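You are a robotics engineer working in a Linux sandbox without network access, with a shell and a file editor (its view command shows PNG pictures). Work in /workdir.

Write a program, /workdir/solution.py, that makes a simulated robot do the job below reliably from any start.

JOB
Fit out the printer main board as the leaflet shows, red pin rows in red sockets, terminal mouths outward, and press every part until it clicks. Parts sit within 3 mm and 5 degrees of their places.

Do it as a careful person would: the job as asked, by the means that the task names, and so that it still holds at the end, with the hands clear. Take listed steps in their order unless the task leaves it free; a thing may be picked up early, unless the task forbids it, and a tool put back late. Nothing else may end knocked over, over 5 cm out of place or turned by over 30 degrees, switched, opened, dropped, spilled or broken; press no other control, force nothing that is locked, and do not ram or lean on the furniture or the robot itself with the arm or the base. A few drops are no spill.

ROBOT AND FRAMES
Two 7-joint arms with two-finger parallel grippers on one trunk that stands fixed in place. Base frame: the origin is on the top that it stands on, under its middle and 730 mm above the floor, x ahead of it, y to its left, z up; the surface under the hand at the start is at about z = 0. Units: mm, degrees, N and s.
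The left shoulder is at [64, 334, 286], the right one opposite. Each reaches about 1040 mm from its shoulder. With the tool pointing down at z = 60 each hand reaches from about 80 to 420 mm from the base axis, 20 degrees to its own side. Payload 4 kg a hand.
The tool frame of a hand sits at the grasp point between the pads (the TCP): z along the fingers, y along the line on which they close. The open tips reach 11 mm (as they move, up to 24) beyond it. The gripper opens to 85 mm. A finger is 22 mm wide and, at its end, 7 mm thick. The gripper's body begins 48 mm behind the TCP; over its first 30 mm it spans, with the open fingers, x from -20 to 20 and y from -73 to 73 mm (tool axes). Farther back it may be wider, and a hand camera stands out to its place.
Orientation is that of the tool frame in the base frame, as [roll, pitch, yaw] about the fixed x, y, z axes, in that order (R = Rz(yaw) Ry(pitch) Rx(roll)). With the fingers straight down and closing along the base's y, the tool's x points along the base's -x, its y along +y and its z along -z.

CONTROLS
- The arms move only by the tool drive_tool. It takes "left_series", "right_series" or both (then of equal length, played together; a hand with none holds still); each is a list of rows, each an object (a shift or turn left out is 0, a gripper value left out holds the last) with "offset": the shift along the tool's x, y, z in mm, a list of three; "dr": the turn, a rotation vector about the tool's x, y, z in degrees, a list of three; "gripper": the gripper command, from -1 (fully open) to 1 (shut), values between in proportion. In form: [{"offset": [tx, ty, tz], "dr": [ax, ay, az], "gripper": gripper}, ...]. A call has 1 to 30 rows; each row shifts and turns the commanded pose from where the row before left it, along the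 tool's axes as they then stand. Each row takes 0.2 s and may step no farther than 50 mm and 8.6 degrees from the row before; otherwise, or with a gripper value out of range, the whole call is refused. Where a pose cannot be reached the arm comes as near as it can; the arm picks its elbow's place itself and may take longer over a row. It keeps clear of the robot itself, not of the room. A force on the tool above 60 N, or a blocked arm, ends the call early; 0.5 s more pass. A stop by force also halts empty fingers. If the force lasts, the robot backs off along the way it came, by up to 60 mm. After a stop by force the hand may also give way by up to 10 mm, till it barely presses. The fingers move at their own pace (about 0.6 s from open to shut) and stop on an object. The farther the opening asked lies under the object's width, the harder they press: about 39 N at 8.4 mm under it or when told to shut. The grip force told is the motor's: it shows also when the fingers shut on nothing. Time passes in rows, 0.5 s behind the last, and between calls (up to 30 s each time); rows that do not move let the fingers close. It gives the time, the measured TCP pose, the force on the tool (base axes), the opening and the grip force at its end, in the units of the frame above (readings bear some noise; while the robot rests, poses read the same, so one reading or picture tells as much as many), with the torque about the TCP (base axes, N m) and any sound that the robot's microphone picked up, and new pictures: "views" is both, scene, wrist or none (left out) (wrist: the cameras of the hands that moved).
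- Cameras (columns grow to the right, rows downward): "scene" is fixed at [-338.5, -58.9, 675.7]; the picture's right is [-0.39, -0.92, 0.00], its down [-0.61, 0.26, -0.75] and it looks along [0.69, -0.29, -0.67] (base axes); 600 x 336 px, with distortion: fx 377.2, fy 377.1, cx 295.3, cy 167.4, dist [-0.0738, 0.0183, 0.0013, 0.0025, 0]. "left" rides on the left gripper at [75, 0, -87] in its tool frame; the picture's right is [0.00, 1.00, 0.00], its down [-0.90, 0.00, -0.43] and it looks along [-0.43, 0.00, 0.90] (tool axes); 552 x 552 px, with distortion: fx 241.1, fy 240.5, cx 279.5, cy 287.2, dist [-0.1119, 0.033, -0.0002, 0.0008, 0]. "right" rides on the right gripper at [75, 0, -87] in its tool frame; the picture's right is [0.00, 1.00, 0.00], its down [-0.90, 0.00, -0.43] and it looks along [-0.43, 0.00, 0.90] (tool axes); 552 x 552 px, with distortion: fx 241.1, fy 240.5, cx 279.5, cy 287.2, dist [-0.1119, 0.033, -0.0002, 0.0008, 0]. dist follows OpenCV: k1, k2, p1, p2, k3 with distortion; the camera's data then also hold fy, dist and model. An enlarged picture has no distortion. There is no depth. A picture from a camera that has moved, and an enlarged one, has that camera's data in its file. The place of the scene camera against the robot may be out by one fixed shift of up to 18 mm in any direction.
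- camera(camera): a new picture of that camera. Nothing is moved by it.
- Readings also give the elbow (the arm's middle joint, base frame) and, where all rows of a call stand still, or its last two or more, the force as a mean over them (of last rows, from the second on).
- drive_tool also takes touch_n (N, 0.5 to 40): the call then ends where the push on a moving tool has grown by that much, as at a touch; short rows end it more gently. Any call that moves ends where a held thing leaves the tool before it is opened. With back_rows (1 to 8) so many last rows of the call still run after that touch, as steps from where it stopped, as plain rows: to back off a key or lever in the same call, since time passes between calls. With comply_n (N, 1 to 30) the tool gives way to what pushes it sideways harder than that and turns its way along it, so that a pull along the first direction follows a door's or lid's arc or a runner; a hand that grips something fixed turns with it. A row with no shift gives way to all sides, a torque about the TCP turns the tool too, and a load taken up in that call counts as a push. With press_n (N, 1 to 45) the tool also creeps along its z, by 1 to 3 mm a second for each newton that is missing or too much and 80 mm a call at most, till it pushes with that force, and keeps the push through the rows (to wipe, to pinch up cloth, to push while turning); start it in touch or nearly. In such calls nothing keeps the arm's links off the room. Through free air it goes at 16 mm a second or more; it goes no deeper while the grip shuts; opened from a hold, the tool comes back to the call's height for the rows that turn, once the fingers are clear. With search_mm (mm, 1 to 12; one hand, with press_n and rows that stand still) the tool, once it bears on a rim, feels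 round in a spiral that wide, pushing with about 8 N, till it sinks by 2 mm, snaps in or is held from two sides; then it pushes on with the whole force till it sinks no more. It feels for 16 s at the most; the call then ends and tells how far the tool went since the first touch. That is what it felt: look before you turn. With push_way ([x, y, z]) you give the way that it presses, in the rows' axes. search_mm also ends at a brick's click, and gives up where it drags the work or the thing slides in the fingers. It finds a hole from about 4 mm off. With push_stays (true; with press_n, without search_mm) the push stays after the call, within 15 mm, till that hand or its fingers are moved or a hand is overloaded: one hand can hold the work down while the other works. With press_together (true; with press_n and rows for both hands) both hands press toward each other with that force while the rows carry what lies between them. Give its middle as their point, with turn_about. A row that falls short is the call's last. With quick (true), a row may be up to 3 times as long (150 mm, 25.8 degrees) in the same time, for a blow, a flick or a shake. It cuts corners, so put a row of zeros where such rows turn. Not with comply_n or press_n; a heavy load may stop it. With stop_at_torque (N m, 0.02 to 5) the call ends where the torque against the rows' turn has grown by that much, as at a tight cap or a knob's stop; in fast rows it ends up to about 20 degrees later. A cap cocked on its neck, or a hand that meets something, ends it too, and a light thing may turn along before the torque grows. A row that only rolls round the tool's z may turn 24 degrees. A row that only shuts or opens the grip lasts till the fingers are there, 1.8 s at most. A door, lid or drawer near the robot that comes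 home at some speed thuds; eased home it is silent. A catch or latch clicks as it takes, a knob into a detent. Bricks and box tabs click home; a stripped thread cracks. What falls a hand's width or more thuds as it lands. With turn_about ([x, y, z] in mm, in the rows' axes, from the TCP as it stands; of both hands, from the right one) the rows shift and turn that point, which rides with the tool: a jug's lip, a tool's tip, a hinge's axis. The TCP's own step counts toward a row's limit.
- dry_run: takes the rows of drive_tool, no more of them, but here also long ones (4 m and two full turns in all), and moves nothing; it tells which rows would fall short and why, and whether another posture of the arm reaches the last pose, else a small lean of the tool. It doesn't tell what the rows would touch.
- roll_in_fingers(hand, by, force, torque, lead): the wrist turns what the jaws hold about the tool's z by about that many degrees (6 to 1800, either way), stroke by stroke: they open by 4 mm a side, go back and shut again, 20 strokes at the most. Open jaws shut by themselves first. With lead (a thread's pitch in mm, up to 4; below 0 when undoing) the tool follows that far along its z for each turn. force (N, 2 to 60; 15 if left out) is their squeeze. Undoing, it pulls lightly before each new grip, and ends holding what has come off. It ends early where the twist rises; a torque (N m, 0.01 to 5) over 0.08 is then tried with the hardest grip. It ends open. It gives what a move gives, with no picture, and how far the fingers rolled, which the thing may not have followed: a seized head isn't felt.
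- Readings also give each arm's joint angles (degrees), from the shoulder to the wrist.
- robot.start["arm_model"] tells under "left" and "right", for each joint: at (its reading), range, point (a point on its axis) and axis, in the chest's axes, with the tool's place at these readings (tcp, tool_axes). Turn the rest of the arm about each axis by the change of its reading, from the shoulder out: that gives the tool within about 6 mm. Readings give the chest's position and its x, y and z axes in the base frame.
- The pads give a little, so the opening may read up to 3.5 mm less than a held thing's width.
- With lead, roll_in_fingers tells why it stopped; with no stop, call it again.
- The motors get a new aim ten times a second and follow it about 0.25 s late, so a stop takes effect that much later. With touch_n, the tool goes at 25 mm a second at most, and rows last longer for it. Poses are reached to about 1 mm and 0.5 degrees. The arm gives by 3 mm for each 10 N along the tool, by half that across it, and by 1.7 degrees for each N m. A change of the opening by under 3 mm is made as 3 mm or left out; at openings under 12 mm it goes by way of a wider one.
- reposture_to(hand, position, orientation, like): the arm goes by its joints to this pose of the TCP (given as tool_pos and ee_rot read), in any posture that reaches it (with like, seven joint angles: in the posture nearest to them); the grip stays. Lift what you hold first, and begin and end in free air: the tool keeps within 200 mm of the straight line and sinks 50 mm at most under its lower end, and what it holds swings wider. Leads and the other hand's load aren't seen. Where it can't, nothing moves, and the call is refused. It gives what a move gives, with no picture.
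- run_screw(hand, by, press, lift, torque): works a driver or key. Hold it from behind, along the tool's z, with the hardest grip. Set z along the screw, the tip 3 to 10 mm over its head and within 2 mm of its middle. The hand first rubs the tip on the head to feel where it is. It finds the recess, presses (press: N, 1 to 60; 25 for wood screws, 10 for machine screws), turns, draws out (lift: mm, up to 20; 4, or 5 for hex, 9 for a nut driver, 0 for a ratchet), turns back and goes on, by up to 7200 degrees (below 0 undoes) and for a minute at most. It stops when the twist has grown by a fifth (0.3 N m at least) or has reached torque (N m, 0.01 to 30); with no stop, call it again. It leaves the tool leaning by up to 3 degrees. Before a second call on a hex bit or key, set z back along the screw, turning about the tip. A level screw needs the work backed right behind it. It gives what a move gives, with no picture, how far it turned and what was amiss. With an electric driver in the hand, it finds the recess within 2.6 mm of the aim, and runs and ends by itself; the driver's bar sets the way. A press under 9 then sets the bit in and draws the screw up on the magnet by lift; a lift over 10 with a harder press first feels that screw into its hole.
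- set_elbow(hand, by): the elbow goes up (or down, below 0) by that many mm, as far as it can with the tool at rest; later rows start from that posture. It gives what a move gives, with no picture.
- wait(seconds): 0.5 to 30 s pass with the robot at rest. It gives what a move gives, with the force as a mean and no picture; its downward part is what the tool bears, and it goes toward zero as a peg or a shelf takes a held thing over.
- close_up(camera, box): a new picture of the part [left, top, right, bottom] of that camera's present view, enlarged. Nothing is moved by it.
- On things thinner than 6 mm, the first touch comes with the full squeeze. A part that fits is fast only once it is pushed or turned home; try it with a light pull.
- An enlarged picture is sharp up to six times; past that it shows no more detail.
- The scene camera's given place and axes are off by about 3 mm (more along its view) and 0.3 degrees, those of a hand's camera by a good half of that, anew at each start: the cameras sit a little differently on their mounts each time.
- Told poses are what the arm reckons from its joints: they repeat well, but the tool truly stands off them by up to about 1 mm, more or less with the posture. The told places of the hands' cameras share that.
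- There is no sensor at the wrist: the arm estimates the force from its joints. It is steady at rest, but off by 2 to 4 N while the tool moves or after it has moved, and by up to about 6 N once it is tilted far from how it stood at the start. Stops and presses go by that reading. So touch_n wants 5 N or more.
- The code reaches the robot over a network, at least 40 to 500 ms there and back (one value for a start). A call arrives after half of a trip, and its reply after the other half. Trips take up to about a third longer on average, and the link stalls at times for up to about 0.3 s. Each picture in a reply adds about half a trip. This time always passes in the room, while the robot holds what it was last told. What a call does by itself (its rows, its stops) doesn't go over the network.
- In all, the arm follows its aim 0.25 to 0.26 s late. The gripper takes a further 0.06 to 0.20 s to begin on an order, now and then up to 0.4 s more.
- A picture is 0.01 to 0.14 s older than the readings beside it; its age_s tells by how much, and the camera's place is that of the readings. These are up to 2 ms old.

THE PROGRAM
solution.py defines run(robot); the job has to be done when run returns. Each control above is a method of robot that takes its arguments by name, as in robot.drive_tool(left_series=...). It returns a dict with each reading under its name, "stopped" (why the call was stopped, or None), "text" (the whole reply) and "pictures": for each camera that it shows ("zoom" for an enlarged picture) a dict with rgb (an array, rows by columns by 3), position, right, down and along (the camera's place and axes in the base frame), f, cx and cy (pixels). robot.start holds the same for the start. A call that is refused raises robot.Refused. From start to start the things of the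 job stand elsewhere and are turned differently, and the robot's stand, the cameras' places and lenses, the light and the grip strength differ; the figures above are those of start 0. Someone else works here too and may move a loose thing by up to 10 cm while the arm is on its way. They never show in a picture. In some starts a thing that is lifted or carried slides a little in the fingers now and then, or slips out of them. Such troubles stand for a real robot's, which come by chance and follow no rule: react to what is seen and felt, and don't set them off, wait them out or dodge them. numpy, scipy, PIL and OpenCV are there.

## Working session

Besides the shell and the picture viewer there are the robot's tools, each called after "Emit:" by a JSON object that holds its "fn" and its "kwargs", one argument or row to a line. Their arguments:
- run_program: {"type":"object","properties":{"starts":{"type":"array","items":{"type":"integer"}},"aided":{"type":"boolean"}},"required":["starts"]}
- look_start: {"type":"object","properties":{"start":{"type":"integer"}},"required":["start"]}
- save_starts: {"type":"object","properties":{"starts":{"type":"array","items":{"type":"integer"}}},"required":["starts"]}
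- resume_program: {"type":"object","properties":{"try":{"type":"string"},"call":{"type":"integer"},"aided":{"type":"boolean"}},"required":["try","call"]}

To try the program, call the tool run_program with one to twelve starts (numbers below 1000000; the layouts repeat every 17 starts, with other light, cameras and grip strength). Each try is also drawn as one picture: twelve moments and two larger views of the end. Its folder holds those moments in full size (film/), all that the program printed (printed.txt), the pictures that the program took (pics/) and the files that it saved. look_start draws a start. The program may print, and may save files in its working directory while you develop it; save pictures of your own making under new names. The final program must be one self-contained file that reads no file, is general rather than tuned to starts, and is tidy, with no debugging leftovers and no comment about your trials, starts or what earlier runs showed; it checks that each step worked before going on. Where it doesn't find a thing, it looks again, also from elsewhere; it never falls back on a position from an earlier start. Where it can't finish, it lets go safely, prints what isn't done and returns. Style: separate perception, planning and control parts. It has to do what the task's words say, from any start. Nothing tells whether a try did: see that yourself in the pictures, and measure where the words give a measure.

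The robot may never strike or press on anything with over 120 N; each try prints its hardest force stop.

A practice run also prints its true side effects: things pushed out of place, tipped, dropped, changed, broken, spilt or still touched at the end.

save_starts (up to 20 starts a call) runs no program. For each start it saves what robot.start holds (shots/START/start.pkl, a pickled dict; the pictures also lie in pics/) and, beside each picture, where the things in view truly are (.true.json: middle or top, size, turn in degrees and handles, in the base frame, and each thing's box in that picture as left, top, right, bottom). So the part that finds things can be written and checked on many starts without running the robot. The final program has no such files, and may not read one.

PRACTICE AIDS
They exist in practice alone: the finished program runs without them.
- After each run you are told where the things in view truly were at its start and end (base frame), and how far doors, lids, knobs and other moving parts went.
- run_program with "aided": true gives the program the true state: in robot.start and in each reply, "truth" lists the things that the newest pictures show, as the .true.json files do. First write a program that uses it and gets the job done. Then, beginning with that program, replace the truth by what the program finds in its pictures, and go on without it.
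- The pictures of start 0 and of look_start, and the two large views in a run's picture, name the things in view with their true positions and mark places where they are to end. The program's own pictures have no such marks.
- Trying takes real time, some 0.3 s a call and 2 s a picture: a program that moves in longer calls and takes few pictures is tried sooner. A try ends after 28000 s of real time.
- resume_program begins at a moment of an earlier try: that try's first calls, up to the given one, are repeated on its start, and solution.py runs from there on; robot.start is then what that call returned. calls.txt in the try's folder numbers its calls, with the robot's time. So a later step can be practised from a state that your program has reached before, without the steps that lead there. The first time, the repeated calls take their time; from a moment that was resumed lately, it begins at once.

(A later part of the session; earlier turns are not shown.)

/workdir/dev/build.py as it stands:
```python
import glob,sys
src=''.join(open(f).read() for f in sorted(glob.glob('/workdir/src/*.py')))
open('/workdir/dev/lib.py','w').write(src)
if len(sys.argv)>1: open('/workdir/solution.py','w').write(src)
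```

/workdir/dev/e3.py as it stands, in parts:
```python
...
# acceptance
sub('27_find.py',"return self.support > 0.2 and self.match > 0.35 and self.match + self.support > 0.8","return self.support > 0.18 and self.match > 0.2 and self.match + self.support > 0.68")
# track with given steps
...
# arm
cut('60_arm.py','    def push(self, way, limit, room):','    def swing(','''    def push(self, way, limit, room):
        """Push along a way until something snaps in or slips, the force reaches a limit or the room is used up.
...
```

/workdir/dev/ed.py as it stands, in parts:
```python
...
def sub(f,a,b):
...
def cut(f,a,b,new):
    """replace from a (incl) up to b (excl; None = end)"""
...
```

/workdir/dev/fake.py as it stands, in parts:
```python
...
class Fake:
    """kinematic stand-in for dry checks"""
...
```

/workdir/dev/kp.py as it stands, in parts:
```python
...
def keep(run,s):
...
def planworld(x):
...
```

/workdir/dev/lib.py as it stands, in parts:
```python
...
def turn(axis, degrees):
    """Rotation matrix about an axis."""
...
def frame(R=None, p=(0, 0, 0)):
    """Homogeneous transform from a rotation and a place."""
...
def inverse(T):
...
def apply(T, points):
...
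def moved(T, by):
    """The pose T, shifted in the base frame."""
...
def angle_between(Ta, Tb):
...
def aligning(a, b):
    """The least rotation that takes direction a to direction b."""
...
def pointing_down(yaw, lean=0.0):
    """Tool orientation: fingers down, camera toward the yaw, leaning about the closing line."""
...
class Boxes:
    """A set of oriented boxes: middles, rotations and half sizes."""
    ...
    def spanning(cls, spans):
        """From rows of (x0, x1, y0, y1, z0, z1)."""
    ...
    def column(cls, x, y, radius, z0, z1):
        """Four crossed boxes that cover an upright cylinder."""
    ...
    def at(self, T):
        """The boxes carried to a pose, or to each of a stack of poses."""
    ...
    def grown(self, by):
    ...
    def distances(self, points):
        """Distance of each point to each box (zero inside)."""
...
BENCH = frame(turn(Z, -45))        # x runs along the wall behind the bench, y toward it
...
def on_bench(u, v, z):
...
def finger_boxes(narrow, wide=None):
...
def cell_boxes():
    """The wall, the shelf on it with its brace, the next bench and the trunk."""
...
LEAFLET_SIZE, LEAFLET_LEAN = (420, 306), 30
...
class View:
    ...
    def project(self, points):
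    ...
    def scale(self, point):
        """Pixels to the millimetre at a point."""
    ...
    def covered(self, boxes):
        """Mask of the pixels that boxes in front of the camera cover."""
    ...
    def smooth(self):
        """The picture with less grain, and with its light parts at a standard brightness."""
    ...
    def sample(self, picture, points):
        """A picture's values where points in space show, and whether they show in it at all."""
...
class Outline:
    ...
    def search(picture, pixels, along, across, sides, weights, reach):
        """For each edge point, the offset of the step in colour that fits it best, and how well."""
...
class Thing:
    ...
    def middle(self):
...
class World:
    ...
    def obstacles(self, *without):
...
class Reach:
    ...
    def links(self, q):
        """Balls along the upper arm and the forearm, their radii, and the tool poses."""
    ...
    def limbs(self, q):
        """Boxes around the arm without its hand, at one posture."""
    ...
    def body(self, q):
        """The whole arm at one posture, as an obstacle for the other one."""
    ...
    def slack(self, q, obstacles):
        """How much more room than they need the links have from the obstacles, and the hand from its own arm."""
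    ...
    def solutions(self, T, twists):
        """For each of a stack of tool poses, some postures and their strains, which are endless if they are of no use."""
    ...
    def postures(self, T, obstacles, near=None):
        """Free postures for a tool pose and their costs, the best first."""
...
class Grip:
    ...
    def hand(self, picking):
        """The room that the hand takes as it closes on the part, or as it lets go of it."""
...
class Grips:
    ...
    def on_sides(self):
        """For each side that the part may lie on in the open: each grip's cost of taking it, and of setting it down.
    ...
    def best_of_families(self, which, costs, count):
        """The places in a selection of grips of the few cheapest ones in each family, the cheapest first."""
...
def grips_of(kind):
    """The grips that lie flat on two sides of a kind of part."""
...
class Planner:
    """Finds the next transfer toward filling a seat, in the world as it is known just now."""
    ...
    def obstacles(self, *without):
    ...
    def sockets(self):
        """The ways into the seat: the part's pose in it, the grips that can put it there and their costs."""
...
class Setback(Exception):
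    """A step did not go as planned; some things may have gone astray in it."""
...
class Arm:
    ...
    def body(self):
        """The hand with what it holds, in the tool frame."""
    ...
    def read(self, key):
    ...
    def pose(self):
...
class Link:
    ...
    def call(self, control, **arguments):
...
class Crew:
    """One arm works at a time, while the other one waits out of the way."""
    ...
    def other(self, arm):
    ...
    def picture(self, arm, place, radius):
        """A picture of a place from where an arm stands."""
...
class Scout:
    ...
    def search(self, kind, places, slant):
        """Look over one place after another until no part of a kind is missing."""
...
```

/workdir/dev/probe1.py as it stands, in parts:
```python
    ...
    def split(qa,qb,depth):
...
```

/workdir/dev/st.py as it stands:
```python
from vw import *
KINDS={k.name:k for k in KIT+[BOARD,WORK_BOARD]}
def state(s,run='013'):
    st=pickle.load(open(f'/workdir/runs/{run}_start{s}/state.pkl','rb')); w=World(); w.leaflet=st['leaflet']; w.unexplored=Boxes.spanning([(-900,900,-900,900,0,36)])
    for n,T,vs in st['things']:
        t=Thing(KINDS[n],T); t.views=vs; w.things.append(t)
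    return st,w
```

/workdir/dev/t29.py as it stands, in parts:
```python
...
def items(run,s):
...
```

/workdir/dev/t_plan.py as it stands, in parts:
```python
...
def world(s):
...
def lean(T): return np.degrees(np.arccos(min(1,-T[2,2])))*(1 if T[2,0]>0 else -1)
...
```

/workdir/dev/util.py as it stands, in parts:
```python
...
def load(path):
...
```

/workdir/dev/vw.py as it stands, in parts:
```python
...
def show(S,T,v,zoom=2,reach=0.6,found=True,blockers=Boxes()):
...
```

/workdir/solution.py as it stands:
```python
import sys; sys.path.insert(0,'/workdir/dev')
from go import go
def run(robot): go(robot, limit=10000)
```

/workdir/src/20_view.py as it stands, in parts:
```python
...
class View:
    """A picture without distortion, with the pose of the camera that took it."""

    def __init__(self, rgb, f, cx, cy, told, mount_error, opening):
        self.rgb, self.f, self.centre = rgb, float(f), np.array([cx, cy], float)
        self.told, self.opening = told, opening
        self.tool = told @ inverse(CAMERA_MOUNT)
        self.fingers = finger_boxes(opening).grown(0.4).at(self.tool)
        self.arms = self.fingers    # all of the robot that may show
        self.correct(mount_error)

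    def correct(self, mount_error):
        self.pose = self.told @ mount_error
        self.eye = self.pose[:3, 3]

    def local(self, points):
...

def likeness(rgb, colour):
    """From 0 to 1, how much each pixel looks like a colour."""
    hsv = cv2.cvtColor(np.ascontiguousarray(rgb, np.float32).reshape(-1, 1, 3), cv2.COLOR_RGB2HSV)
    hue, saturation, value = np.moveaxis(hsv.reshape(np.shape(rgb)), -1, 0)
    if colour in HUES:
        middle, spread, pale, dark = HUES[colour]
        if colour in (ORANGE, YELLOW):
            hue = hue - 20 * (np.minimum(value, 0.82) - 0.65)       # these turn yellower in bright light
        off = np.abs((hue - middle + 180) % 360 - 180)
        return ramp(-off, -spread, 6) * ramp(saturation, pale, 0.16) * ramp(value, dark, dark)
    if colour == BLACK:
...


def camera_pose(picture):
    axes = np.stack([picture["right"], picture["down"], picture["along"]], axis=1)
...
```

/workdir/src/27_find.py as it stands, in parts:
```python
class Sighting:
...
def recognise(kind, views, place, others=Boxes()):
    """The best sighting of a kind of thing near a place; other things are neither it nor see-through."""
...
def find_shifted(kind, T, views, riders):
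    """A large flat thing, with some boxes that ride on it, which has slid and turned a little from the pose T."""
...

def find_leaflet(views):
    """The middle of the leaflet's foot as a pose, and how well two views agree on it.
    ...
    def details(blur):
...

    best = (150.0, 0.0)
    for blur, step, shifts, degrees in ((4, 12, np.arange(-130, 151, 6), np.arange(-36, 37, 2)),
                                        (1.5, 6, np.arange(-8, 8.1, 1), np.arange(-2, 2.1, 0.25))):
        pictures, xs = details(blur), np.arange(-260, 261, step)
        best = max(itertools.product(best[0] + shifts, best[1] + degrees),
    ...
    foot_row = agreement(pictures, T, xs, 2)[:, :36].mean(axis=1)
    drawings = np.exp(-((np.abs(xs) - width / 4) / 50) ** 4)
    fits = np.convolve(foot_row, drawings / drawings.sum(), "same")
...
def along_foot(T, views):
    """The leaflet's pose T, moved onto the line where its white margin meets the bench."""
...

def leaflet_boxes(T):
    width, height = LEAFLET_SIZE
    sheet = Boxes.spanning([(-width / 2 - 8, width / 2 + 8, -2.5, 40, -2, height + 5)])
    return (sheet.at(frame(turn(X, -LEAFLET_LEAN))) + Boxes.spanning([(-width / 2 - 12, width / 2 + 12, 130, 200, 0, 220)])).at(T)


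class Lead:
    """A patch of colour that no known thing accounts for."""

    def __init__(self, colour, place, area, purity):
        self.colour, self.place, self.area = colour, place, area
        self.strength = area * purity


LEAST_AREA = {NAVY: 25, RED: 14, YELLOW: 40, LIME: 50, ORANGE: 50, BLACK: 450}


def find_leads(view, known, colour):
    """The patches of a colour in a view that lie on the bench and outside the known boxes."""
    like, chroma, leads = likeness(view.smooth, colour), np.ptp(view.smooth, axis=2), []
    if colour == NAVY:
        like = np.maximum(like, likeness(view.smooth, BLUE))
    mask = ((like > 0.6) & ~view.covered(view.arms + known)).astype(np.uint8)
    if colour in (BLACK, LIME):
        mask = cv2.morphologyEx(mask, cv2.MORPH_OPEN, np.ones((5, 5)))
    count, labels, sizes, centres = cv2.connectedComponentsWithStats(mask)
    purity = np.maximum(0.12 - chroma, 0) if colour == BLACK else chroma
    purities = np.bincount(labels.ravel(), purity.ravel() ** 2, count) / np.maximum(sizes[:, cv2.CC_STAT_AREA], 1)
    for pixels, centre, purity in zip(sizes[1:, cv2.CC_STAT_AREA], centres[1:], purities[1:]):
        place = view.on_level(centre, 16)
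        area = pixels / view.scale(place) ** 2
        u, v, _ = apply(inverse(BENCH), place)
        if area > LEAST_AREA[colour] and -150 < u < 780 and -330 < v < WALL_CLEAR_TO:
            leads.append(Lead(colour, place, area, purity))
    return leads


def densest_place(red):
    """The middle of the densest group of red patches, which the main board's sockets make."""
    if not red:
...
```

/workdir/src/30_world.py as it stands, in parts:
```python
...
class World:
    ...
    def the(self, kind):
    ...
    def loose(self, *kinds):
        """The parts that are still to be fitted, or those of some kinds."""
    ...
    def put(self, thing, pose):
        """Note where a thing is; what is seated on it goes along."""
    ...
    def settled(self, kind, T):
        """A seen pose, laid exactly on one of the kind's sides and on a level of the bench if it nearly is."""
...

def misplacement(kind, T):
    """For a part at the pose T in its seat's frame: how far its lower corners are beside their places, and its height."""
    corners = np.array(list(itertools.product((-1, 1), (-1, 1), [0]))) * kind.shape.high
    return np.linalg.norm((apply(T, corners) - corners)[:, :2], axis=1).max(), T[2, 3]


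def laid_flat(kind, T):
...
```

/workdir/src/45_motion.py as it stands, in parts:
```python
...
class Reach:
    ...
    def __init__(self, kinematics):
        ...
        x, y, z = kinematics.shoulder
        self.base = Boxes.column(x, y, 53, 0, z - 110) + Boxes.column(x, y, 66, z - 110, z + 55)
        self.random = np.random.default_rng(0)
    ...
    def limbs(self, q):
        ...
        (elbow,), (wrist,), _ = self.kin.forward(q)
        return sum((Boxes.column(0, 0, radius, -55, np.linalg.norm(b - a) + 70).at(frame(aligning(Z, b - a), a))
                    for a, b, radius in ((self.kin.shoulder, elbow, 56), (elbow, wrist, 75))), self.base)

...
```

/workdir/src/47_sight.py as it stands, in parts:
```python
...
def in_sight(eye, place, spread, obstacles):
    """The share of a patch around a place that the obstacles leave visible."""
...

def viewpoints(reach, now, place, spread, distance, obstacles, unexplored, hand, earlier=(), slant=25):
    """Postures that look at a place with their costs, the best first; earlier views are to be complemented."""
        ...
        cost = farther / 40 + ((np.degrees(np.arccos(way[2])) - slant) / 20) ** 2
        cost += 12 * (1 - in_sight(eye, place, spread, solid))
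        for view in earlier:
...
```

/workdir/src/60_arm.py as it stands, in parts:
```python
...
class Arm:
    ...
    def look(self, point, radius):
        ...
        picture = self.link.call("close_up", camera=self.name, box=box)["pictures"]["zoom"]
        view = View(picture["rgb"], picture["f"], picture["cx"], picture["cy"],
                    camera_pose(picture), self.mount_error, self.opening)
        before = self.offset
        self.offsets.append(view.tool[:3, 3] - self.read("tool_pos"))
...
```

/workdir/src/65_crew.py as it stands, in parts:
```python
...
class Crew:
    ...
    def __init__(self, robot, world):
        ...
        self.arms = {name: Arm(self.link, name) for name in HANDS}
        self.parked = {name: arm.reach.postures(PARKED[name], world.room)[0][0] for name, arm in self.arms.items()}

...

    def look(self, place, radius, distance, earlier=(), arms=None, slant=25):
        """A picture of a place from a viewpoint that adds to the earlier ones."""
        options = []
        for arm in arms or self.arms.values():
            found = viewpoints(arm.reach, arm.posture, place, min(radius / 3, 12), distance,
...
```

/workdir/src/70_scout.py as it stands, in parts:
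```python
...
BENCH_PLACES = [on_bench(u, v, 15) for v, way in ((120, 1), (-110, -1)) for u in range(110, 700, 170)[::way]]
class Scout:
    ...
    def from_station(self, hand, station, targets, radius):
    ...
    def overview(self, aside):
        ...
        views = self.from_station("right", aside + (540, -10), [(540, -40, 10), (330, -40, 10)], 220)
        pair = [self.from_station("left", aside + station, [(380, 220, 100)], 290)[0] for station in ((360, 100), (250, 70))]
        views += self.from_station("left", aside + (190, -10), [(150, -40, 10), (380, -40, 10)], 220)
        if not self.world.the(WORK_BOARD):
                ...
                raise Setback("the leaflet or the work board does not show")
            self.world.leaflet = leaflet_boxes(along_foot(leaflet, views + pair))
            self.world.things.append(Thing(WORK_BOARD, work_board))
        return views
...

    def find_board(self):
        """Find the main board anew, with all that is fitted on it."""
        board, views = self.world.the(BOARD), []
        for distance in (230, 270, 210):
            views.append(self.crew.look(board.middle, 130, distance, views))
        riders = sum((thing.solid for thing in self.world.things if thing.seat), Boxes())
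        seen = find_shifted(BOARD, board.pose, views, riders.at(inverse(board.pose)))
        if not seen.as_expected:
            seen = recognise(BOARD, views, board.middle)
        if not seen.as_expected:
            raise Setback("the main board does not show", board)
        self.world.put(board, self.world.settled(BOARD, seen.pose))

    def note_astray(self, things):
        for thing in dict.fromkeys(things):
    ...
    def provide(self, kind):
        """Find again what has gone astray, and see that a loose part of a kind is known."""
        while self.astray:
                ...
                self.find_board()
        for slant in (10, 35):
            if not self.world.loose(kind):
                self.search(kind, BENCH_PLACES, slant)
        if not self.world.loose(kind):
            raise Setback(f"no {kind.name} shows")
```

```bash
cd /workdir/dev; export OMP_NUM_THREADS=1; cat > t48.py <<'E'
from top import *
from kp import keep,planworld
np.set_printoptions(precision=1,suppress=True,linewidth=190)
K=keep('023',28)
x=[x for x in K if x[0]==465 and x[1]=='plan'][0]; w,seat=planworld(x); c=Crew(Fake(11),w); P=Planner(c,seat); g=grips_of(seat.kind)
print('board',apply(inverse(BENCH),w.the(BOARD).pose[:3,3]), 'old',apply(inverse(BENCH),world(11).the(BOARD).pose[:3,3]))
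taking=g.on_sides[0][0]
for k,(goal,which,costs) in enumerate(P.sockets()):
    costs=costs+g.costs[which]+taking[which]
    for i in g.best_of_families(which,costs,1):
        gr=g[which[i]]; T=goal@gr.tool
        for arm in P.arms:
            out=[]
            for h in (0,30,60):
                q,st=arm.reach.solutions(moved(T,h*Z),TWISTS); ok=np.isfinite(st)
                if not ok.any(): out.append('-'); continue
                q=q[ok]; o=c.other(arm)
                parts={'all':c.obstacles(arm),'world':w.obstacles(),'base':o.reach.base,'limbs':o.reach.limbs(c.parked[o.name])[8:]}
                j=arm.reach.slack(q,parts['all']).argmax()
                b,r,_=arm.reach.links(q[j:j+1]); 
                out.append(' '.join('%s %.0f@%d'%(n,arm.reach.slack(q[j:j+1],p)[0],(p.distances(b).min(axis=1)-r).argmin()) for n,p in parts.items()))
            print(k,'s%.0f lean %.0f c%.1f'%(g.slants[which[i]],lean(T),costs[i]),(BENCH[:3,:3].T@T[:3,2]),arm.name[0],out)
E
python3 t48.py
```

```text
board [337.9  58.2  12.8] old [335.1  59.9  12. ]
0 s22 lean -23 c15.5 [-0.  -0.4 -0.9] l ['all 53@8 world 53@8 base 255@8 limbs 255@8', 'all 73@8 world 73@8 base 219@5 limbs 209@4', 'all 97@8 world 97@8 base 242@8 limbs 242@5']
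0 s22 lean -23 c15.5 [-0.  -0.4 -0.9] r ['all 53@8 world 53@8 base 200@8 limbs 199@5', 'all 73@8 world 73@8 base 146@8 limbs 146@8', 'all 88@8 world 97@8 base 182@8 limbs 135@5']
1 s22 lean -22 c15.0 [ 0.   0.4 -0.9] l ['all -1@8 world 91@0 base -1@8 limbs 12@8', 'all 7@8 world 73@3 base 7@8 limbs 13@8', 'all 15@8 world 100@3 base 24@8 limbs 15@8']
1 s22 lean -22 c15.0 [ 0.   0.4 -0.9] r ['-', '-', '-']
1 s30 lean -30 c15.1 [ 0.   0.5 -0.9] l ['all -39@8 world -5@4 base -39@8 limbs -27@8', 'all -36@8 world 55@3 base -36@8 limbs -26@8', 'all -24@8 world 81@3 base -16@8 limbs -24@8']
1 s30 lean -30 c15.1 [ 0.   0.5 -0.9] r ['-', '-', '-']
1 s38 lean -37 c16.2 [ 0.   0.6 -0.8] l ['all -68@8 world 26@4 base -68@8 limbs -61@8', 'all -68@8 world 29@4 base -68@8 limbs -62@8', 'all -61@8 world -60@3 base -50@8 limbs -61@8']
1 s38 lean -37 c16.2 [ 0.   0.6 -0.8] r ['-', '-', '-']
1 s45 lean 45 c18.0 [ 0.   0.7 -0.7] l ['all -68@8 world 13@3 base -68@8 limbs -68@8', 'all -68@8 world 15@4 base -68@8 limbs -68@8', 'all -68@8 world 17@4 base -68@8 limbs -68@8']
1 s45 lean 45 c18.0 [ 0.   0.7 -0.7] r ['-', '-', '-']
1 s45 lean -45 c18.0 [ 0.   0.7 -0.7] l ['all -68@8 world 13@3 base -68@8 limbs -68@8', 'all -68@8 world 15@4 base -68@8 limbs -68@8', 'all -68@8 world 17@4 base -68@8 limbs -68@8']
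1 s45 lean -45 c18.0 [ 0.   0.7 -0.7] r ['-', '-', '-']
```

```bash
cd /workdir; cat dev/ed.py; cat shots/3/pics/000_scene.json | head -60 | tr -d ' \n'; echo; python3 -c "
import pickle
s=pickle.load(open('shots/3/start.pkl','rb')); print({k:(v if k!='rgb' else v.shape) for k,v in s['pictures']['scene'].items()})"; grep -n "View(" -r src dev/*.py | grep -v "^dev/lib" | head; cat > dev/e1.py <<'E'
from ed import *
sub('20_view.py','''    def __init__(self, rgb, f, cx, cy, told, mount_error, opening):
        self.rgb, self.f, self.centre = rgb, float(f), np.array([cx, cy], float)
        self.told, self.opening = told, opening
        self.tool = told @ inverse(CAMERA_MOUNT)
        self.fingers = finger_boxes(opening).grown(0.4).at(self.tool)
        self.arms = self.fingers    # all of the robot that may show
        self.correct(mount_error)

    def correct(self, mount_error):
        self.pose = self.told @ mount_error
        self.eye = self.pose[:3, 3]
''','''    def __init__(self, picture):
        self.rgb, self.f, self.centre = picture["rgb"], float(picture["f"]), np.array([picture["cx"], picture["cy"]], float)
        axes = np.stack([picture["right"], picture["down"], picture["along"]], axis=1)
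        self.pose = frame(Rotation.from_matrix(axes).as_matrix(), picture["position"])
        self.arms = Boxes()         # all of the robot that may show

    @property
    def eye(self):
        return self.pose[:3, 3]
''')
sub('20_view.py','''def likeness(rgb, colour):''','''class HandView(View):
    """A view from a hand's camera, whose told pose is corrected for how the camera sits on its mount."""

    def __init__(self, picture, mount_error, opening):
        super().__init__(picture)
        self.told, self.tool = self.pose, self.pose @ inverse(CAMERA_MOUNT)
        self.arms = self.fingers = finger_boxes(opening).grown(0.4).at(self.tool)
        self.correct(mount_error)

    def correct(self, mount_error):
        self.pose = self.told @ mount_error


def undistorted(picture):
    lens = np.array([[picture["f"], 0, picture["cx"]], [0, picture["f"], picture["cy"]], [0, 0, 1]], float)
    return {**picture, "rgb": cv2.undistort(picture["rgb"], lens, np.array(picture["dist"], float))}


def likeness(rgb, colour):''')
cut('20_view.py','def camera_pose(picture):',None,'')
sub('60_arm.py','''        view = View(picture["rgb"], picture["f"], picture["cx"], picture["cy"],
                    camera_pose(picture), self.mount_error, self.opening)
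''','''        view = HandView(picture, self.mount_error, self.opening)
''')
E
grep -n "view.opening\|\.told\|camera_pose" src/*.py
```

```text
def path(f): return '/workdir/src/'+f+('' if f.endswith('.py') else '.py')
def sub(f,a,b):
    f=path(f); s=open(f).read(); assert s.count(a)==1,(f,a[:60],s.count(a)); open(f,'w').write(s.replace(a,b))
def cut(f,a,b,new):
    """replace from a (incl) up to b (excl; None = end)"""
    f=path(f); s=open(f).read(); assert s.count(a)==1,(f,a[:60],s.count(a)); i=s.index(a); j=len(s) if b is None else s.index(b,i+1)
    open(f,'w').write(s[:i]+new+s[j:])
{"position":[316.9,-973.4,599.6],"right":[0.9983,0.0583,0.0],"down":[0.0324,-0.5545,-0.8315],"along":[-0.0484,0.8301,-0.5555],"f":422.1,"cx":295.3,"cy":167.4,"fy":422.0,"dist":[-0.0738,0.0183,0.0013,0.0025,0],"model":"radial","age_s":0.018}
{'position': array([ 316.9, -973.4,  599.6]), 'right': array([0.9983, 0.0583, 0.    ]), 'down': array([ 0.0324, -0.5545, -0.8315]), 'along': array([-0.0484,  0.8301, -0.5555]), 'f': 422.1, 'cx': 295.3, 'cy': 167.4, 'fy': 422.0, 'dist': array([-0.0738,  0.0183,  0.0013,  0.0025,  0.    ]), 'model': 'radial', 'age_s': 0.018, 'rgb': (336, 600, 3)}
src/60_arm.py:155:        view = View(picture["rgb"], picture["f"], picture["cx"], picture["cy"],
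dev/m_parts.py:35:    return View(p['rgb'],p['f'],p['cx'],p['cy'],camera_pose(p),np.eye(4),85)
dev/m_parts.py:38:    return lambda *a:[View(v.rgb,v.f,*v.centre,v.told,twist(E) if h=='left' else np.eye(4),v.opening) for t,h,v in V if t in a]
src/20_view.py:20:        self.told, self.opening = told, opening
src/20_view.py:27:        self.pose = self.told @ mount_error
src/20_view.py:95:def camera_pose(picture):
src/25_fit.py:298:    seeming = [view.told @ inverse(view.pose) @ fit.pose for view, fit in zip(views, fits)]
src/60_arm.py:156:                    camera_pose(picture), self.mount_error, self.opening)
```

```bash
cd /workdir/dev; export OMP_NUM_THREADS=1; cp -r ../src src_bak8; python3 e1.py; cd ..; python3 dev/build.py; cd dev; cat > t49.py <<'E'
from top import *
np.set_printoptions(precision=2,suppress=True,linewidth=190)
for s in range(17):
    w=world(s); f=Fake(s); c=Crew(f,w); v=View(undistorted(f.start['pictures']['scene']))
    R=w.leaflet.rotation[0]; m=w.leaflet.middle[0]
    g=np.array([(x,-19,z) for x in np.arange(-200,201,15) for z in np.arange(-140,141,15)])@R.T+m
    def vis(ql,qr):
        b=c.arms['left'].reach.body(ql)+c.arms['right'].reach.body(qr)+cell_boxes()[4:]
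        val,shown=v.sample(v.covered(b),g); return shown&~val
    out=[]
    for st in ((360,100),(250,70),(190,-10)):
        T=frame(pointing_down(225),on_bench(*st,345)); q=c.arms['left'].reach.postures(T,c.obstacles(c.arms['left']),c.parked['left'])[0][0]
        out.append(vis(q,c.parked['right']).mean())
    T=frame(pointing_down(225),on_bench(540,-10,345)); q=c.arms['right'].reach.postures(T,c.obstacles(c.arms['right']),c.parked['right'])[0][0]
    print(s,apply(inverse(BENCH),v.eye).round(),'in pic %.2f'%v.sample(v.rgb,g)[1].mean(),np.array(out),'parked %.2f'%vis(c.parked['left'],c.parked['right']).mean(),'rstation %.2f'%vis(c.parked['left'],q).mean(),'px/mm %.2f'%v.scale(m))
E
python3 t49.py
```

```text
0 [-198. -281.  676.] in pic 1.00 [0.74 0.53 0.26] parked 0.88 rstation 0.88 px/mm 0.40
1 [ 909. -490.  698.] in pic 1.00 [0.69 0.8  0.81] parked 0.81 rstation 0.45 px/mm 0.39
2 [1000. -357.  590.] in pic 1.00 [0.96 1.   1.  ] parked 1.00 rstation 0.67 px/mm 0.44
3 [ 912. -464.  600.] in pic 1.00 [0.92 0.95 0.95] parked 0.95 rstation 0.74 px/mm 0.44
4 [-163. -324.  699.] in pic 1.00 [0.86 0.66 0.35] parked 1.00 rstation 1.00 px/mm 0.37
5 [ 897. -345.  566.] in pic 1.00 [0.94 1.   1.  ] parked 1.00 rstation 0.60 px/mm 0.42
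6 [-178. -338.  697.] in pic 1.00 [0.86 0.67 0.39] parked 0.99 rstation 0.99 px/mm 0.44
7 [1014. -588.  962.] in pic 1.00 [0.63 0.73 0.74] parked 0.74 rstation 0.28 px/mm 0.31
8 [ 192. -468. 1268.] in pic 1.00 [0.32 0.31 0.45] parked 0.74 rstation 0.27 px/mm 0.32
9 [-143. -221.  723.] in pic 1.00 [0.04 0.04 0.04] parked 0.04 rstation 0.04 px/mm 0.43
10 [1135. -168.  303.] in pic 1.00 [1. 1. 1.] parked 1.00 rstation 1.00 px/mm 0.49
11 [ 916. -397. 1094.] in pic 1.00 [0.77 1.   1.  ] parked 1.00 rstation 0.27 px/mm 0.34
12 [1392. -296.  391.] in pic 1.00 [1. 1. 1.] parked 1.00 rstation 1.00 px/mm 0.37
13 [ 995. -323.  646.] in pic 1.00 [0.93 1.   1.  ] parked 1.00 rstation 0.57 px/mm 0.46
14 [-244. -412. 1076.] in pic 1.00 [0.31 0.07 0.  ] parked 0.66 rstation 0.66 px/mm 0.32
15 [1092. -645.  848.] in pic 1.00 [0.98 1.   1.  ] parked 1.00 rstation 0.73 px/mm 0.33
16 [ -24. -332.  871.] in pic 1.00 [0.69 0.31 0.02] parked 1.00 rstation 1.00 px/mm 0.41
```

```bash
cd /workdir/dev; export OMP_NUM_THREADS=1; cat > e2.py <<'E'
from ed import *
cut('27_find.py','def find_leaflet(views):','    best = (150.0, 0.0)','''def details(view, blur):
    """A view's pattern at a scale, without its colours and broad shades; nothing where the arms show."""
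    grey = view.smooth.mean(axis=2)
    detail = cv2.GaussianBlur(grey, (0, 0), blur) - cv2.GaussianBlur(grey, (0, 0), 3 * blur)
    return np.tanh(detail / 0.03) * ~view.covered(view.arms.grown(3))


def on_leaflet(xs, step):
    """Columns of points on the leaflet's sheet, in the frame of its foot."""
    return xs[:, None, None] * X + np.arange(15, LEAFLET_SIZE[1], step)[:, None] * (turn(X, -LEAFLET_LEAN) @ Z)


def find_leaflet(views):
    """The middle of the leaflet's foot as a pose, and how well two views agree on it.

    They agree on the sheet's sloping plane, and its two lowest drawings lie evenly about its middle.
    """
    def agreement(pictures, T, xs, step):
        points = apply(T, on_leaflet(xs, step))
        return np.prod([np.multiply(*view.sample(picture, points)) for view, picture in zip(views, pictures)], axis=0)

''')
sub('27_find.py','pictures, xs = details(blur), np.arange','pictures, xs = [details(view, blur) for view in views], np.arange')
sub('27_find.py','(np.abs(xs) - width / 4) / 50','(np.abs(xs) - LEAFLET_SIZE[0] / 4) / 50')
cut('27_find.py','def leaflet_boxes(T):','class Lead:','''def leaflet_boxes(T):
    width, height = LEAFLET_SIZE
    sheet = Boxes.spanning([(-width / 2 - 8, width / 2 + 8, -2.5, 40, -2, height + 5)])
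    return (sheet.at(frame(turn(X, -LEAFLET_LEAN))) + Boxes.spanning([(-width / 2 - 12, width / 2 + 12, 130, 200, 0, 220)])).at(T)


class LeafletWatch:
    """Follows the leaflet in a fixed camera's views, by the pattern that it showed in the first of them."""

    def __init__(self, T, view):
        self.pose, self.sheet = T, on_leaflet(np.linspace(-0.48, 0.48, 40) * LEAFLET_SIZE[0], 10).reshape(-1, 3)
        self.patterns = {blur: np.multiply(*view.sample(details(view, blur), apply(T, self.sheet))) for blur in (1, 2.5)}

    def best(self, view, blur, T, reach, degrees):
        """The pose, within a reach and a turn from T, at which a view agrees best with the pattern, and how well."""
        picture, pattern, found = details(view, blur), self.patterns[blur], []
        steps = np.unique(np.linspace(-reach, reach, 25))
        shifts = np.array([(x, y, 0) for x in steps for y in steps])
        for spin in np.unique(np.linspace(-degrees, degrees, 9)):
            turned = T @ frame(turn(Z, spin))
            seen = np.multiply(*view.sample(picture, apply(turned, self.sheet) + shifts[:, None]))
            scores = seen @ pattern / np.sqrt(((seen != 0) @ pattern ** 2) * (seen ** 2 @ (pattern != 0)) + 30 ** 2)
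            found.append((moved(turned, shifts[scores.argmax()]), scores.max()))
        return max(found, key=lambda option: option[1])

    def has_moved(self, view):
        """Whether a view shows the leaflet in another place, which is then noted."""
        T, before = self.best(view, 1, self.pose, 0, 0)
        if before > 0.6:
            return False
        for blur, reach, degrees in ((2.5, 120, 24), (1, 12, 4), (1, 3, 1)):
            T, agreement = self.best(view, blur, T, reach, degrees)
        if agreement < max(0.6, before + 0.2):
            return False
        self.pose = T
        return True


''')
E
python3 e2.py; cd ..; python3 dev/build.py; cd dev; cat > t50.py <<'E'
from top import *
from kp import keep,planworld
import re,time
np.set_printoptions(precision=2,suppress=True,linewidth=190)
for s in map(int,sys.argv[1:]):
    d=glob.glob(f'/workdir/runs/023_start{s}')[0]; J=json.load(open(d+'/pics/000_scene.json'))
    x=[x for x in keep('023',s) if x[1]=='plan'][0]; w,_=planworld(x); f=Fake(s%17); c=Crew(f,w)
    R=w.leaflet.rotation[1]; T=frame(R,w.leaflet.middle[1]-R@(0,165,110))
    Q=[(0,np.radians(f.start['left_joint angles']),np.radians(f.start['right_joint angles']))]
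    for b in open(d+'/texts.txt').read().split('--- ')[1:]:
        m=[re.search(p,b) for p in (r'\bt: ([\d.]+)',r'left_joint angles: (\[.*?\])',r'right_joint angles: (\[.*?\])')]
        if m[0]: Q.append((float(m[0][1]),)+tuple(np.radians(eval(k[1])) if k else Q[-1][i+1] for i,k in enumerate(m[1:])))
    W=None; out=[]
    for p in sorted(glob.glob(d+'/film/*.png')):
        t=float(re.search(r'_(\d+)s',p)[1]); rgb=cv2.imread(p)[:,:,::-1].copy()
        v=View(undistorted({**J,'rgb':rgb})); _,ql,qr=min(Q,key=lambda q:abs(q[0]-t))
        v.arms=c.arms['left'].reach.body(ql)+c.arms['right'].reach.body(qr)
        if W is None: W=LeafletWatch(T,v); out.append('%s ref %.2f'%(rgb.shape,np.mean(W.patterns[1]!=0))); continue
        t0=time.time(); b=W.best(v,1,W.pose,0,0)[1]; m=W.has_moved(v)
        out.append('%.2f'%b+(' MOVED %s %.1fdeg a%.2f %.1fs'%((W.pose-T)[:2,3],angle_between(W.pose,T),W.best(v,1,W.pose,0,0)[1],time.time()-t0) if m else ''))
    print(s,*out)
for t in json.load(open('/workdir/shots/11/pics/000_scene.true.json'))['things']:
    if 'leaflet' in t['name']: print(t['centre'],t.get('turn'))
E
python3 t50.py 28 17 18 19 20 21 22 24 30 31 32 33
```

```text
Traceback (most recent call last):
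  File "/workdir/dev/t50.py", line 6, in <module>
    d=glob.glob(f'/workdir/runs/023_start{s}')[0]; J=json.load(open(d+'/pics/000_scene.json'))
                                                     ^^^^
NameError: name 'json' is not defined. Did you forget to import 'json'?
```

```bash
cd /workdir/dev; export OMP_NUM_THREADS=1; sed -i 's/^import re,time/import re,time,json,glob/' t50.py; python3 t50.py 28 17 18 19 20 21 22 24 30 31 32 33
```

```text
28 (400, 640, 3) ref 0.01 0.20 0.21 0.20 0.21 0.20 0.20 0.21 0.19 0.20 -0.01 -0.03
17 (400, 640, 3) ref 0.95 0.64 0.69 0.95 0.75 0.82 0.92 0.65 0.85 0.75 0.81 0.76
18 (400, 640, 3) ref 0.59 0.80 0.80 0.83 0.64 0.81 0.80 0.80 0.68 0.90 0.63 0.82
19 (400, 640, 3) ref 0.16 0.00 -0.04 0.01 0.06 0.72 0.37 0.13 0.59 0.00 0.73 0.88
20 (400, 640, 3) ref 0.05 -0.07 -0.07 -0.07 -0.07 -0.07 -0.07 -0.07 -0.07 -0.07 -0.07 -0.04
21 (400, 640, 3) ref 0.99 0.86 0.86 0.87 0.87 0.85 0.84 0.89 0.82 0.90 0.89 0.92
22 (400, 640, 3) ref 0.09 0.00 0.31 0.68 0.66 0.67 0.00 -0.02 0.66 0.58 0.00 0.73
24 (400, 640, 3) ref 0.01 0.00 0.19 0.11 0.28 0.09 0.00 0.00 0.00 0.00 0.28 0.00
30 (400, 640, 3) ref 0.98 0.95 0.98 0.98 0.85 0.96 0.98 0.98 0.97 0.98 0.98 0.99
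31 (400, 640, 3) ref 0.38 0.91 0.96 0.11 0.97 0.97 0.82 0.86 0.70 0.78 0.87 0.90
32 (400, 640, 3) ref 0.97 0.72 0.88 0.95 0.04 0.92 0.96 0.73 0.94 0.88 0.95 0.97
33 (400, 640, 3) ref 1.00 0.98 0.59 0.98 0.23 0.88 0.96 0.97 0.88 0.96 0.96 0.97
[457.0, -101.0, 133.0] None
```

```bash
cd /workdir/dev; export OMP_NUM_THREADS=1; head -c 120 ../runs/023_start28/pics/000_scene.json | tr -d ' \n'; echo; cat > t50.py <<'E'
from top import *
import time
np.set_printoptions(precision=1,suppress=True,linewidth=190); rng=np.random.default_rng(0)
for s in range(17):
    w=world(s); f=Fake(s); c=Crew(f,w); P=undistorted(f.start['pictures']['scene']); v=View(P)
    R=w.leaflet.rotation[1]; T=frame(R,w.leaflet.middle[1]-R@(0,165,110))
    v.arms=sum((a.reach.body(a.posture) for a in c.arms.values()),Boxes()); W=LeafletWatch(T,v); out=['%.2f'%np.mean(W.patterns[1]!=0)]
    C=np.array([(x,0,z) for x,z in((-210,0),(210,0),(210,306),(-210,306))])@turn(X,-30).T
    for k in range(3):
        D=rng.uniform(-70,70,2)*(k>0); T2=moved(T@frame(turn(Z,rng.uniform(-15,15)*(k==2))),(*D,0))
        a,b=(v.project(apply(t,C)).astype(np.float32) for t in (T,T2)); H=cv2.getPerspectiveTransform(a,b)
        im=P['rgb'].copy(); cv2.fillConvexPoly(im,a.astype(int),(200,200,195)); m=np.zeros(im.shape[:2],np.uint8); cv2.fillConvexPoly(m,b.astype(int),1)
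        im[m>0]=cv2.warpPerspective(P['rgb'],H,(600,336))[m>0]; im=np.clip(im+rng.normal(0,4,im.shape),0,255).astype(np.uint8)
        v2=View({**P,'rgb':im}); v2.arms=sum((a.reach.body(c.parked[n]) for n,a in c.arms.items()),Boxes()); W.pose=T; t0=time.time()
        b=W.best(v2,1,T,0,0)[1]; mv=W.has_moved(v2); out.append('| %.2f %s err %s %.1f a%.2f %.1fs'%(b,mv,(W.pose-T2)[:2,3],angle_between(W.pose,T2),W.best(v2,1,W.pose,0,0)[1],time.time()-t0))
    print(s,*out)
E
python3 t50.py
```

```text
{"position":[297.4,-834.4,712.8],"right":[0.9797,0.2006,0.0],"down":[0.1434,-0.7002,-0.6994],"along":[-0.14
0 0.99 | 1.00 False err [0. 0.] 0.0 a1.00 0.0s | -0.01 True err [-0.6  0.2] 0.0 a0.94 2.2s | 0.02 True err [-0.3  0.2] 0.0 a0.95 2.2s
1 0.53 | 0.99 False err [0. 0.] 0.0 a0.99 0.1s | -0.05 True err [-0.4  0.9] 0.0 a0.95 2.1s | 0.02 True err [ 0.1 -1.3] 0.1 a0.96 2.2s
2 0.02 | 0.48 False err [0. 0.] 0.0 a0.48 2.2s | 0.02 False err [-65.5 -47.9] 0.0 a0.02 2.2s | 0.08 False err [35.4  2.7] 7.1 a0.08 2.7s
3 0.19 | 0.94 False err [0. 0.] 0.0 a0.94 0.1s | 0.21 True err [ 0.3 -0.9] 0.0 a0.91 3.2s | 0.36 True err [ 1.5 -2.1] 0.4 a0.91 3.2s
4 0.99 | 1.00 False err [0. 0.] 0.0 a1.00 0.1s | -0.07 True err [0.9 0.8] 0.2 a0.93 3.2s | 0.01 True err [0.7 0.1] 0.1 a0.95 3.1s
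5 0.14 | 0.92 False err [0. 0.] 0.0 a0.92 0.1s | -0.09 True err [0.8 1.7] 0.2 a0.89 3.2s | 0.06 True err [0.6 2.5] 0.9 a0.89 3.2s
6 0.94 | 1.00 False err [0. 0.] 0.0 a1.00 0.1s | 0.01 True err [-0.3  0.4] 0.2 a0.94 3.0s | 0.05 True err [0.5 0.2] 0.1 a0.95 2.9s
7 0.10 | 0.87 False err [0. 0.] 0.0 a0.87 0.1s | 0.18 True err [0.1 7.7] 1.5 a0.81 3.0s | 0.17 True err [ 4.4 13.2] 4.5 a0.81 2.7s
8 0.21 | 0.98 False err [0. 0.] 0.0 a0.98 0.1s | -0.26 True err [3.2 1.4] 1.3 a0.92 2.7s | 0.17 True err [4.9 1. ] 1.4 a0.95 2.5s
9 0.99 | 1.00 False err [0. 0.] 0.0 a1.00 0.1s | 0.09 True err [ 1.  -0.3] 0.2 a0.94 2.3s | -0.00 True err [-0.3  0. ] 0.1 a0.95 2.4s
10 0.93 | 1.00 False err [0. 0.] 0.0 a1.00 0.0s | 0.27 True err [ 0.1 -0.2] 0.0 a0.96 2.3s | 0.11 True err [ 0.  -0.1] 0.1 a0.95 2.4s
11 0.18 | 0.95 False err [0. 0.] 0.0 a0.95 0.1s | 0.04 True err [-0.1 -0.2] 0.0 a0.91 2.5s | 0.32 True err [-0.9 -1.1] 0.6 a0.91 2.6s
12 1.00 | 1.00 False err [0. 0.] 0.0 a1.00 0.0s | 0.14 True err [-0.6 -0.3] 0.2 a0.93 3.0s | 0.13 True err [-0.5  0.7] 0.1 a0.89 2.6s
13 0.03 | 0.55 False err [0. 0.] 0.0 a0.55 2.9s | 0.09 False err [-21.5  14.8] 0.0 a0.09 3.0s | 0.03 False err [-17.8  -0.1] 13.2 a0.03 3.2s
14 0.64 | 1.00 False err [0. 0.] 0.0 a1.00 0.1s | 0.09 True err [ 0.3 -0.1] 0.0 a0.94 2.5s | 0.08 True err [0.1 1.2] 0.2 a0.94 2.3s
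15 0.08 | 0.81 False err [0. 0.] 0.0 a0.81 0.0s | -0.11 True err [ 3.1 14.4] 3.2 a0.79 3.0s | -0.09 True err [4.4 5.7] 2.1 a0.80 3.1s
16 1.00 | 1.00 False err [0. 0.] 0.0 a1.00 0.1s | 0.70 False err [-2.6 -2.8] 0.0 a0.70 0.1s | 0.02 True err [0.6 0.1] 0.1 a0.94 3.2s
```

```bash
cd /workdir/dev; cat > e3.py <<'E'
from ed import *
sub('27_find.py','+ 30 ** 2)','+ 50 ** 2)')
# world
sub('30_world.py','''def misplacement(kind, T):
    """For a part at the pose T in its seat's frame: how far its lower corners are beside their places, and its height."""
    corners = np.array(list(itertools.product((-1, 1), (-1, 1), [0]))) * kind.shape.high
    return np.linalg.norm((apply(T, corners) - corners)[:, :2], axis=1).max(), T[2, 3]
''','''def misplacement(kind, T):
    """For a part at the pose T in its seat's frame: how far its lower corners are beside their places, and above them."""
    corners = np.array(list(itertools.product((-1, 1), (-1, 1), [0]))) * kind.shape.high
    off = apply(T, corners) - corners
    return np.linalg.norm(off[:, :2], axis=1).max(), max(T[2, 3], off[:, 2].max() - 1)
''')
# reach
sub('45_motion.py','''Boxes.column(x, y, 53, 0, z - 110) + Boxes.column(x, y, 66, z - 110, z + 55)''',
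 '''Boxes.column(x, y, 53, 0, z + 50) + Boxes.column(x, y, 66, z - 110, z + 20)''')
sub('45_motion.py','''Boxes.column(0, 0, radius, -55, np.linalg.norm(b - a) + 70).at(frame(aligning(Z, b - a), a))
                    for a, b, radius in ((self.kin.shoulder, elbow, 56), (elbow, wrist, 75))), self.base)''',
'''Boxes.column(0, 0, radius, 20 - radius, np.linalg.norm(b - a) + 70).at(frame(aligning(Z, b - a), a))
                    for a, b, radius in ((self.kin.shoulder, elbow, 52), (elbow, wrist, 75))), self.base)''')
# sight
sub('47_sight.py','''in_sight(eye, place, spread, solid))''','''in_sight(eye, place, spread, solid + hand.at(T)))''')
sub('47_sight.py','''def viewpoints(''','''def is_hidden(thing, tool, opening, obstacles):
    """Whether the fingers or other things hide most of a thing from the camera of a hand at a pose."""
    eye = apply(tool, CAMERA_MOUNT[:3, 3])
    return in_sight(eye, thing.middle, thing.kind.shape.radius / 3, obstacles + finger_boxes(opening).at(tool)) < 0.5


def viewpoints(''')
# crew
sub('65_crew.py','''        self.parked = {name''','''        self.watch = None           # on the leaflet, once it has been found
        self.parked = {name''')
sub('65_crew.py','''    def look(self, place, radius, distance, earlier=(), arms=None, slant=25):
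        """A picture of a place from a viewpoint that adds to the earlier ones."""
        options = []
''','''    def scene(self):
        view = View(undistorted(self.link.call("camera", camera="scene")["pictures"]["scene"]))
        view.arms = sum((arm.reach.body(arm.posture) for arm in self.arms.values()), Boxes())
        return view

    def mind_leaflet(self):
        if self.watch and self.watch.has_moved(self.scene()):
            self.world.leaflet = leaflet_boxes(self.watch.pose).grown(4)

    def look(self, place, radius, distance, earlier=(), arms=None, slant=25):
        """A picture of a place from a viewpoint that adds to the earlier ones."""
        options = []
        if not earlier:
            self.mind_leaflet()
''')
# scout
sub('70_scout.py','''        pair = [self.from_station("left", aside + station, [(380, 220, 100)], 290)[0] for station in ((360, 100), (250, 70))]
''','''        pair = self.from_station("left", aside + (360, 100), [(380, 220, 100)], 290)
        scene = self.crew.scene()
        pair += self.from_station("left", aside + (250, 70), [(380, 220, 100)], 290)
''')
sub('70_scout.py','''            self.world.leaflet = leaflet_boxes(along_foot(leaflet, views + pair))
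''','''            self.crew.watch = LeafletWatch(along_foot(leaflet, views + pair), scene)
            self.world.leaflet = leaflet_boxes(self.crew.watch.pose)
''')
cut('70_scout.py','    def find_board(self):','    def note_astray','''    def find_board(self):
        """Find the main board anew, with all that is fitted on it."""
        board, views = self.world.the(BOARD), []
        for distance in (300, 260, 230):
            views.append(self.crew.look(board.middle, 190, distance, views, slant=15))
        riders = sum((thing.solid for thing in self.world.things if thing.seat), Boxes()).at(inverse(board.pose))
        seen = find_shifted(BOARD, board.pose, views, riders)
        if not seen.as_expected:
            seen = recognise(BOARD, views, board.middle)
        if not seen.as_expected:
            raise Setback("the main board does not show", board)
        self.world.put(board, self.world.settled(BOARD, seen.pose))

''')
cut('70_scout.py','        for slant in (10, 35):',None,'''        for slant in (10, 35):
            if not self.world.loose(kind):
                self.search(kind, BENCH_PLACES, slant)
        self.crew.mind_leaflet()
        return bool(self.world.loose(kind))
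''')
sub('70_scout.py','and see that a loose part of a kind is known."""','and tell whether a loose part of a kind could be found."""')
E
python3 e3.py; sed -n 1,140p ../src/25_fit.py
```

```text
# ======================================================================
# Perception: the pose of a known shape
# ======================================================================

WORTH = {BLACK: (1, 1.2), GREY: (0.1, 0.6), WHITE: (0.2, 1)}     # of a pixel that has, or lacks, such a common colour


def nudged(T, step, about):
    """The pose T, shifted by step[:3] and turned by the rotation vector step[3:] about a point."""
    R = Rotation.from_rotvec(step[3:]).as_matrix()
    return frame(R, step[:3] + about - R @ about) @ T


class Evidence:
    """For each pixel of a view near a place, how much it speaks for each colour of a shape."""

    def __init__(self, view, shape, place, others=Boxes()):
        self.view, self.shape = view, shape
        self.scale = float(view.scale(place))
        self.grain = max(1.0, self.scale * shape.radius / 50)
        self.corner = view.project(place) - 100 * self.grain
        grid = (self.corner + np.stack(np.meshgrid(np.arange(201), np.arange(201)), -1) * self.grain).astype(np.float32)
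        rgb = cv2.remap(cv2.GaussianBlur(view.smooth, (0, 0), self.grain / 3), grid, None, cv2.INTER_LINEAR)
        hidden = view.covered(view.fingers + others)
        known = cv2.remap((~hidden).astype(np.uint8), grid, None, cv2.INTER_NEAREST) > 0
        known[[0, -1]] = known[:, [0, -1]] = False
        self.weights = np.zeros((WHITE + 1, 201, 201), np.float32)
        self.likeness = np.zeros((WHITE + 1, 201, 201), np.float32)
        for colour in set(shape.colours):
            like = likeness(rgb, colour)
            for_it, against = WORTH.get(colour, (2, 2))
            self.likeness[colour] = np.where(known, like, np.nan)
            self.weights[colour] = known * (like * for_it - (1 - like) * against)

    def blurred(self, millimetres):
        sigma = millimetres * self.scale / self.grain
        return np.array([cv2.GaussianBlur(w, (0, 0), sigma) if w.any() else w for w in self.weights])

    def patch(self, colour, place, radius):
        """The pixel in the middle of a colour's patch of about a radius near a place, and the patch's area."""
        like, cells = np.nan_to_num(self.likeness[colour]), np.stack(np.meshgrid(np.arange(201), np.arange(201)), -1)
        middle, cell = (self.view.project(place) - self.corner) / self.grain, self.grain / self.scale
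        for _ in range(8):
            mass = like * (np.linalg.norm(cells - middle, axis=2) * cell < radius) + 1e-9
            middle = np.tensordot(mass, cells, 2) / mass.sum()
        return self.corner + middle * self.grain, mass.sum() * cell ** 2

    def showing(self, rotations, places):
        """How large each point of the shape's skin shows, for many rotations and places."""
        _, areas, _, shows = self.shape.skin
        toward = (unit(self.view.eye - places)[..., None, :] @ rotations)[:, 0].astype(np.float32)
        return np.maximum(toward @ areas.T.astype(np.float32), 0) * shows[np.argmax(toward @ DIRECTIONS.T, axis=1)]

    def scores(self, weights, rotations, places):
        """How well the shape explains the view, for many rotations and places of its middle."""
        points, _, colours, _ = self.shape.skin
        view, seen = self.view, self.showing(rotations, places)
        R = (view.pose[:3, :3].T @ rotations).astype(np.float32)
        middle = view.local(places).astype(np.float32)
        p = R @ (points - self.shape.middle).T.astype(np.float32) + middle[..., None]
        scale = np.float32(view.f) / np.maximum(p[:, 2], 10)
        u, v = (np.clip((p[:, i] * scale + np.float32(view.centre[i] - self.corner[i])) / np.float32(self.grain) + 0.5,
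                        0, 200).astype(np.int32) for i in (0, 1))
        return np.sum(weights.ravel()[(colours * 201 + v) * 201 + u] * seen * scale ** 2, axis=1) / self.scale ** 2

    def verdict(self, T, blockers):
        """The exact score of one pose, and the share of its visible surface that has the right colour."""
        cells = np.stack(np.meshgrid(np.arange(201), np.arange(201)), -1).reshape(-1, 2)
        pixels = self.corner + cells * self.grain
        near = np.linalg.norm(pixels - self.view.project(apply(T, self.shape.middle)), axis=1)
        some = near < self.shape.radius * self.scale * 1.1
        cells, rays = cells[some], self.view.rays(pixels[some])
        ranges, colours = self.shape.first_hits(apply(inverse(T), self.view.eye), rays @ T[:3, :3])
        hit = colours != OPEN
        if len(blockers):
            hit[hit] = blockers.entries(self.view.eye, rays[hit]).min(axis=1) > ranges[hit] - 0.8
        index = colours[hit], cells[hit, 1], cells[hit, 0]
        like = self.likeness[index]
        like = like[np.isfinite(like)]
        return self.weights[index].sum() * (self.grain / self.scale) ** 2, like.mean() if len(like) > 30 else np.nan


def centred_on(colour, shape, evidence, rotations, place):
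    """For each rotation, where the shape's middle is if its colour makes the patch that is seen near a place."""
    points, _, colours, _ = shape.skin
    own = points[colours == colour] - shape.middle
    radius = 1.1 * np.linalg.norm(own - own.mean(axis=0), axis=1).max()
    A, b = np.eye(3) * 0.01, np.tile(place * 0.01, (len(rotations), 1))
    for e in evidence:
        pixel, area = e.patch(colour, place, radius)
        if area > 6:
            seen = e.showing(rotations, place)[:, colours == colour] + 1e-6
            offsets = (rotations @ (seen @ own / seen.sum(axis=1, keepdims=True))[..., None])[..., 0]
            across = np.eye(3) - np.outer(*[e.view.rays(pixel)] * 2)
            A, b = A + across, b + (e.view.eye - offsets) @ across
    return b @ np.linalg.inv(A)


def scored(evidence, weights, R, p):
    """How well a shape explains all views, for many rotations and places of its middle."""
    return np.concatenate([sum(e.scores(w, R[i:i + 600], p[i:i + 600]) for e, w in zip(evidence, weights))
                           for i in range(0, len(R), 600)])


def distinct(kind, R, p, score, count, degrees):
    """The best of some rotations and places that differ from each other."""
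    kept, left = [], np.argsort(-score)
    while len(kept) < count and len(left):
        kept.append(left[0])
        nearness = np.einsum("nij,kij->nk", R[left], R[left[0]] @ np.array(kind.alike)).max(axis=1)
        apart = np.linalg.norm(p[left] - p[left[0]], axis=1) > kind.shape.radius / 3
        left = left[(nearness < 1 + 2 * np.cos(np.radians(degrees))) | apart]
    return R[kept], p[kept], score[kept]


def placed(kind, evidence, rotations, place):
    """Some rotations, each with the places of the middle that the kind's colours suggest, and their scores."""
    R = np.tile(rotations, (len(kind.marks), 1, 1))
    p = np.concatenate([centred_on(colour, kind.shape, evidence, rotations, place) for colour in kind.marks])
    return R, p, scored(evidence, [e.blurred(kind.shape.radius / 10) for e in evidence], R, p)


def resting_poses(kind, evidence, place):
    """The few poses of a thing that lies on one of its sides which explain the views' colours best."""
    rotations = np.concatenate([UPRIGHT @ aligning(rest, Z) for rest in kind.rests])
    R, p, _ = distinct(kind, *placed(kind, evidence, rotations, place), 10, 25)
    return [frame(r, middle - r @ kind.shape.middle) for r, middle in zip(R, p)]


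def rough_poses(kind, evidence, place):
    """The few poses of a thing that lies in any way which explain the views' colours best."""
    random, shape = np.random.default_rng(2), kind.shape
    size, slack = shape.radius, 0.9 + shape.radius / 22
    R, p, score = placed(kind, evidence, kind.ways, place)
    for count, apart, blur, rounds in ((48, 17, size / 14, ((slack, 7), (slack / 2, 7), (slack / 3, 5))),
                                       (14, 20, size / 30, ((0.8, 5), (0.5, 4), (0.4, 3), (0.3, 2), (0.2, 1.5)))):
        R, p, score = distinct(kind, R, p, score, count, apart)
        weights, tries, rows = [e.blurred(blur) for e in evidence], 40, np.arange(len(R))
        for step, degrees in rounds:
            shifts = random.normal(0, step, (len(R), tries, 3))
```

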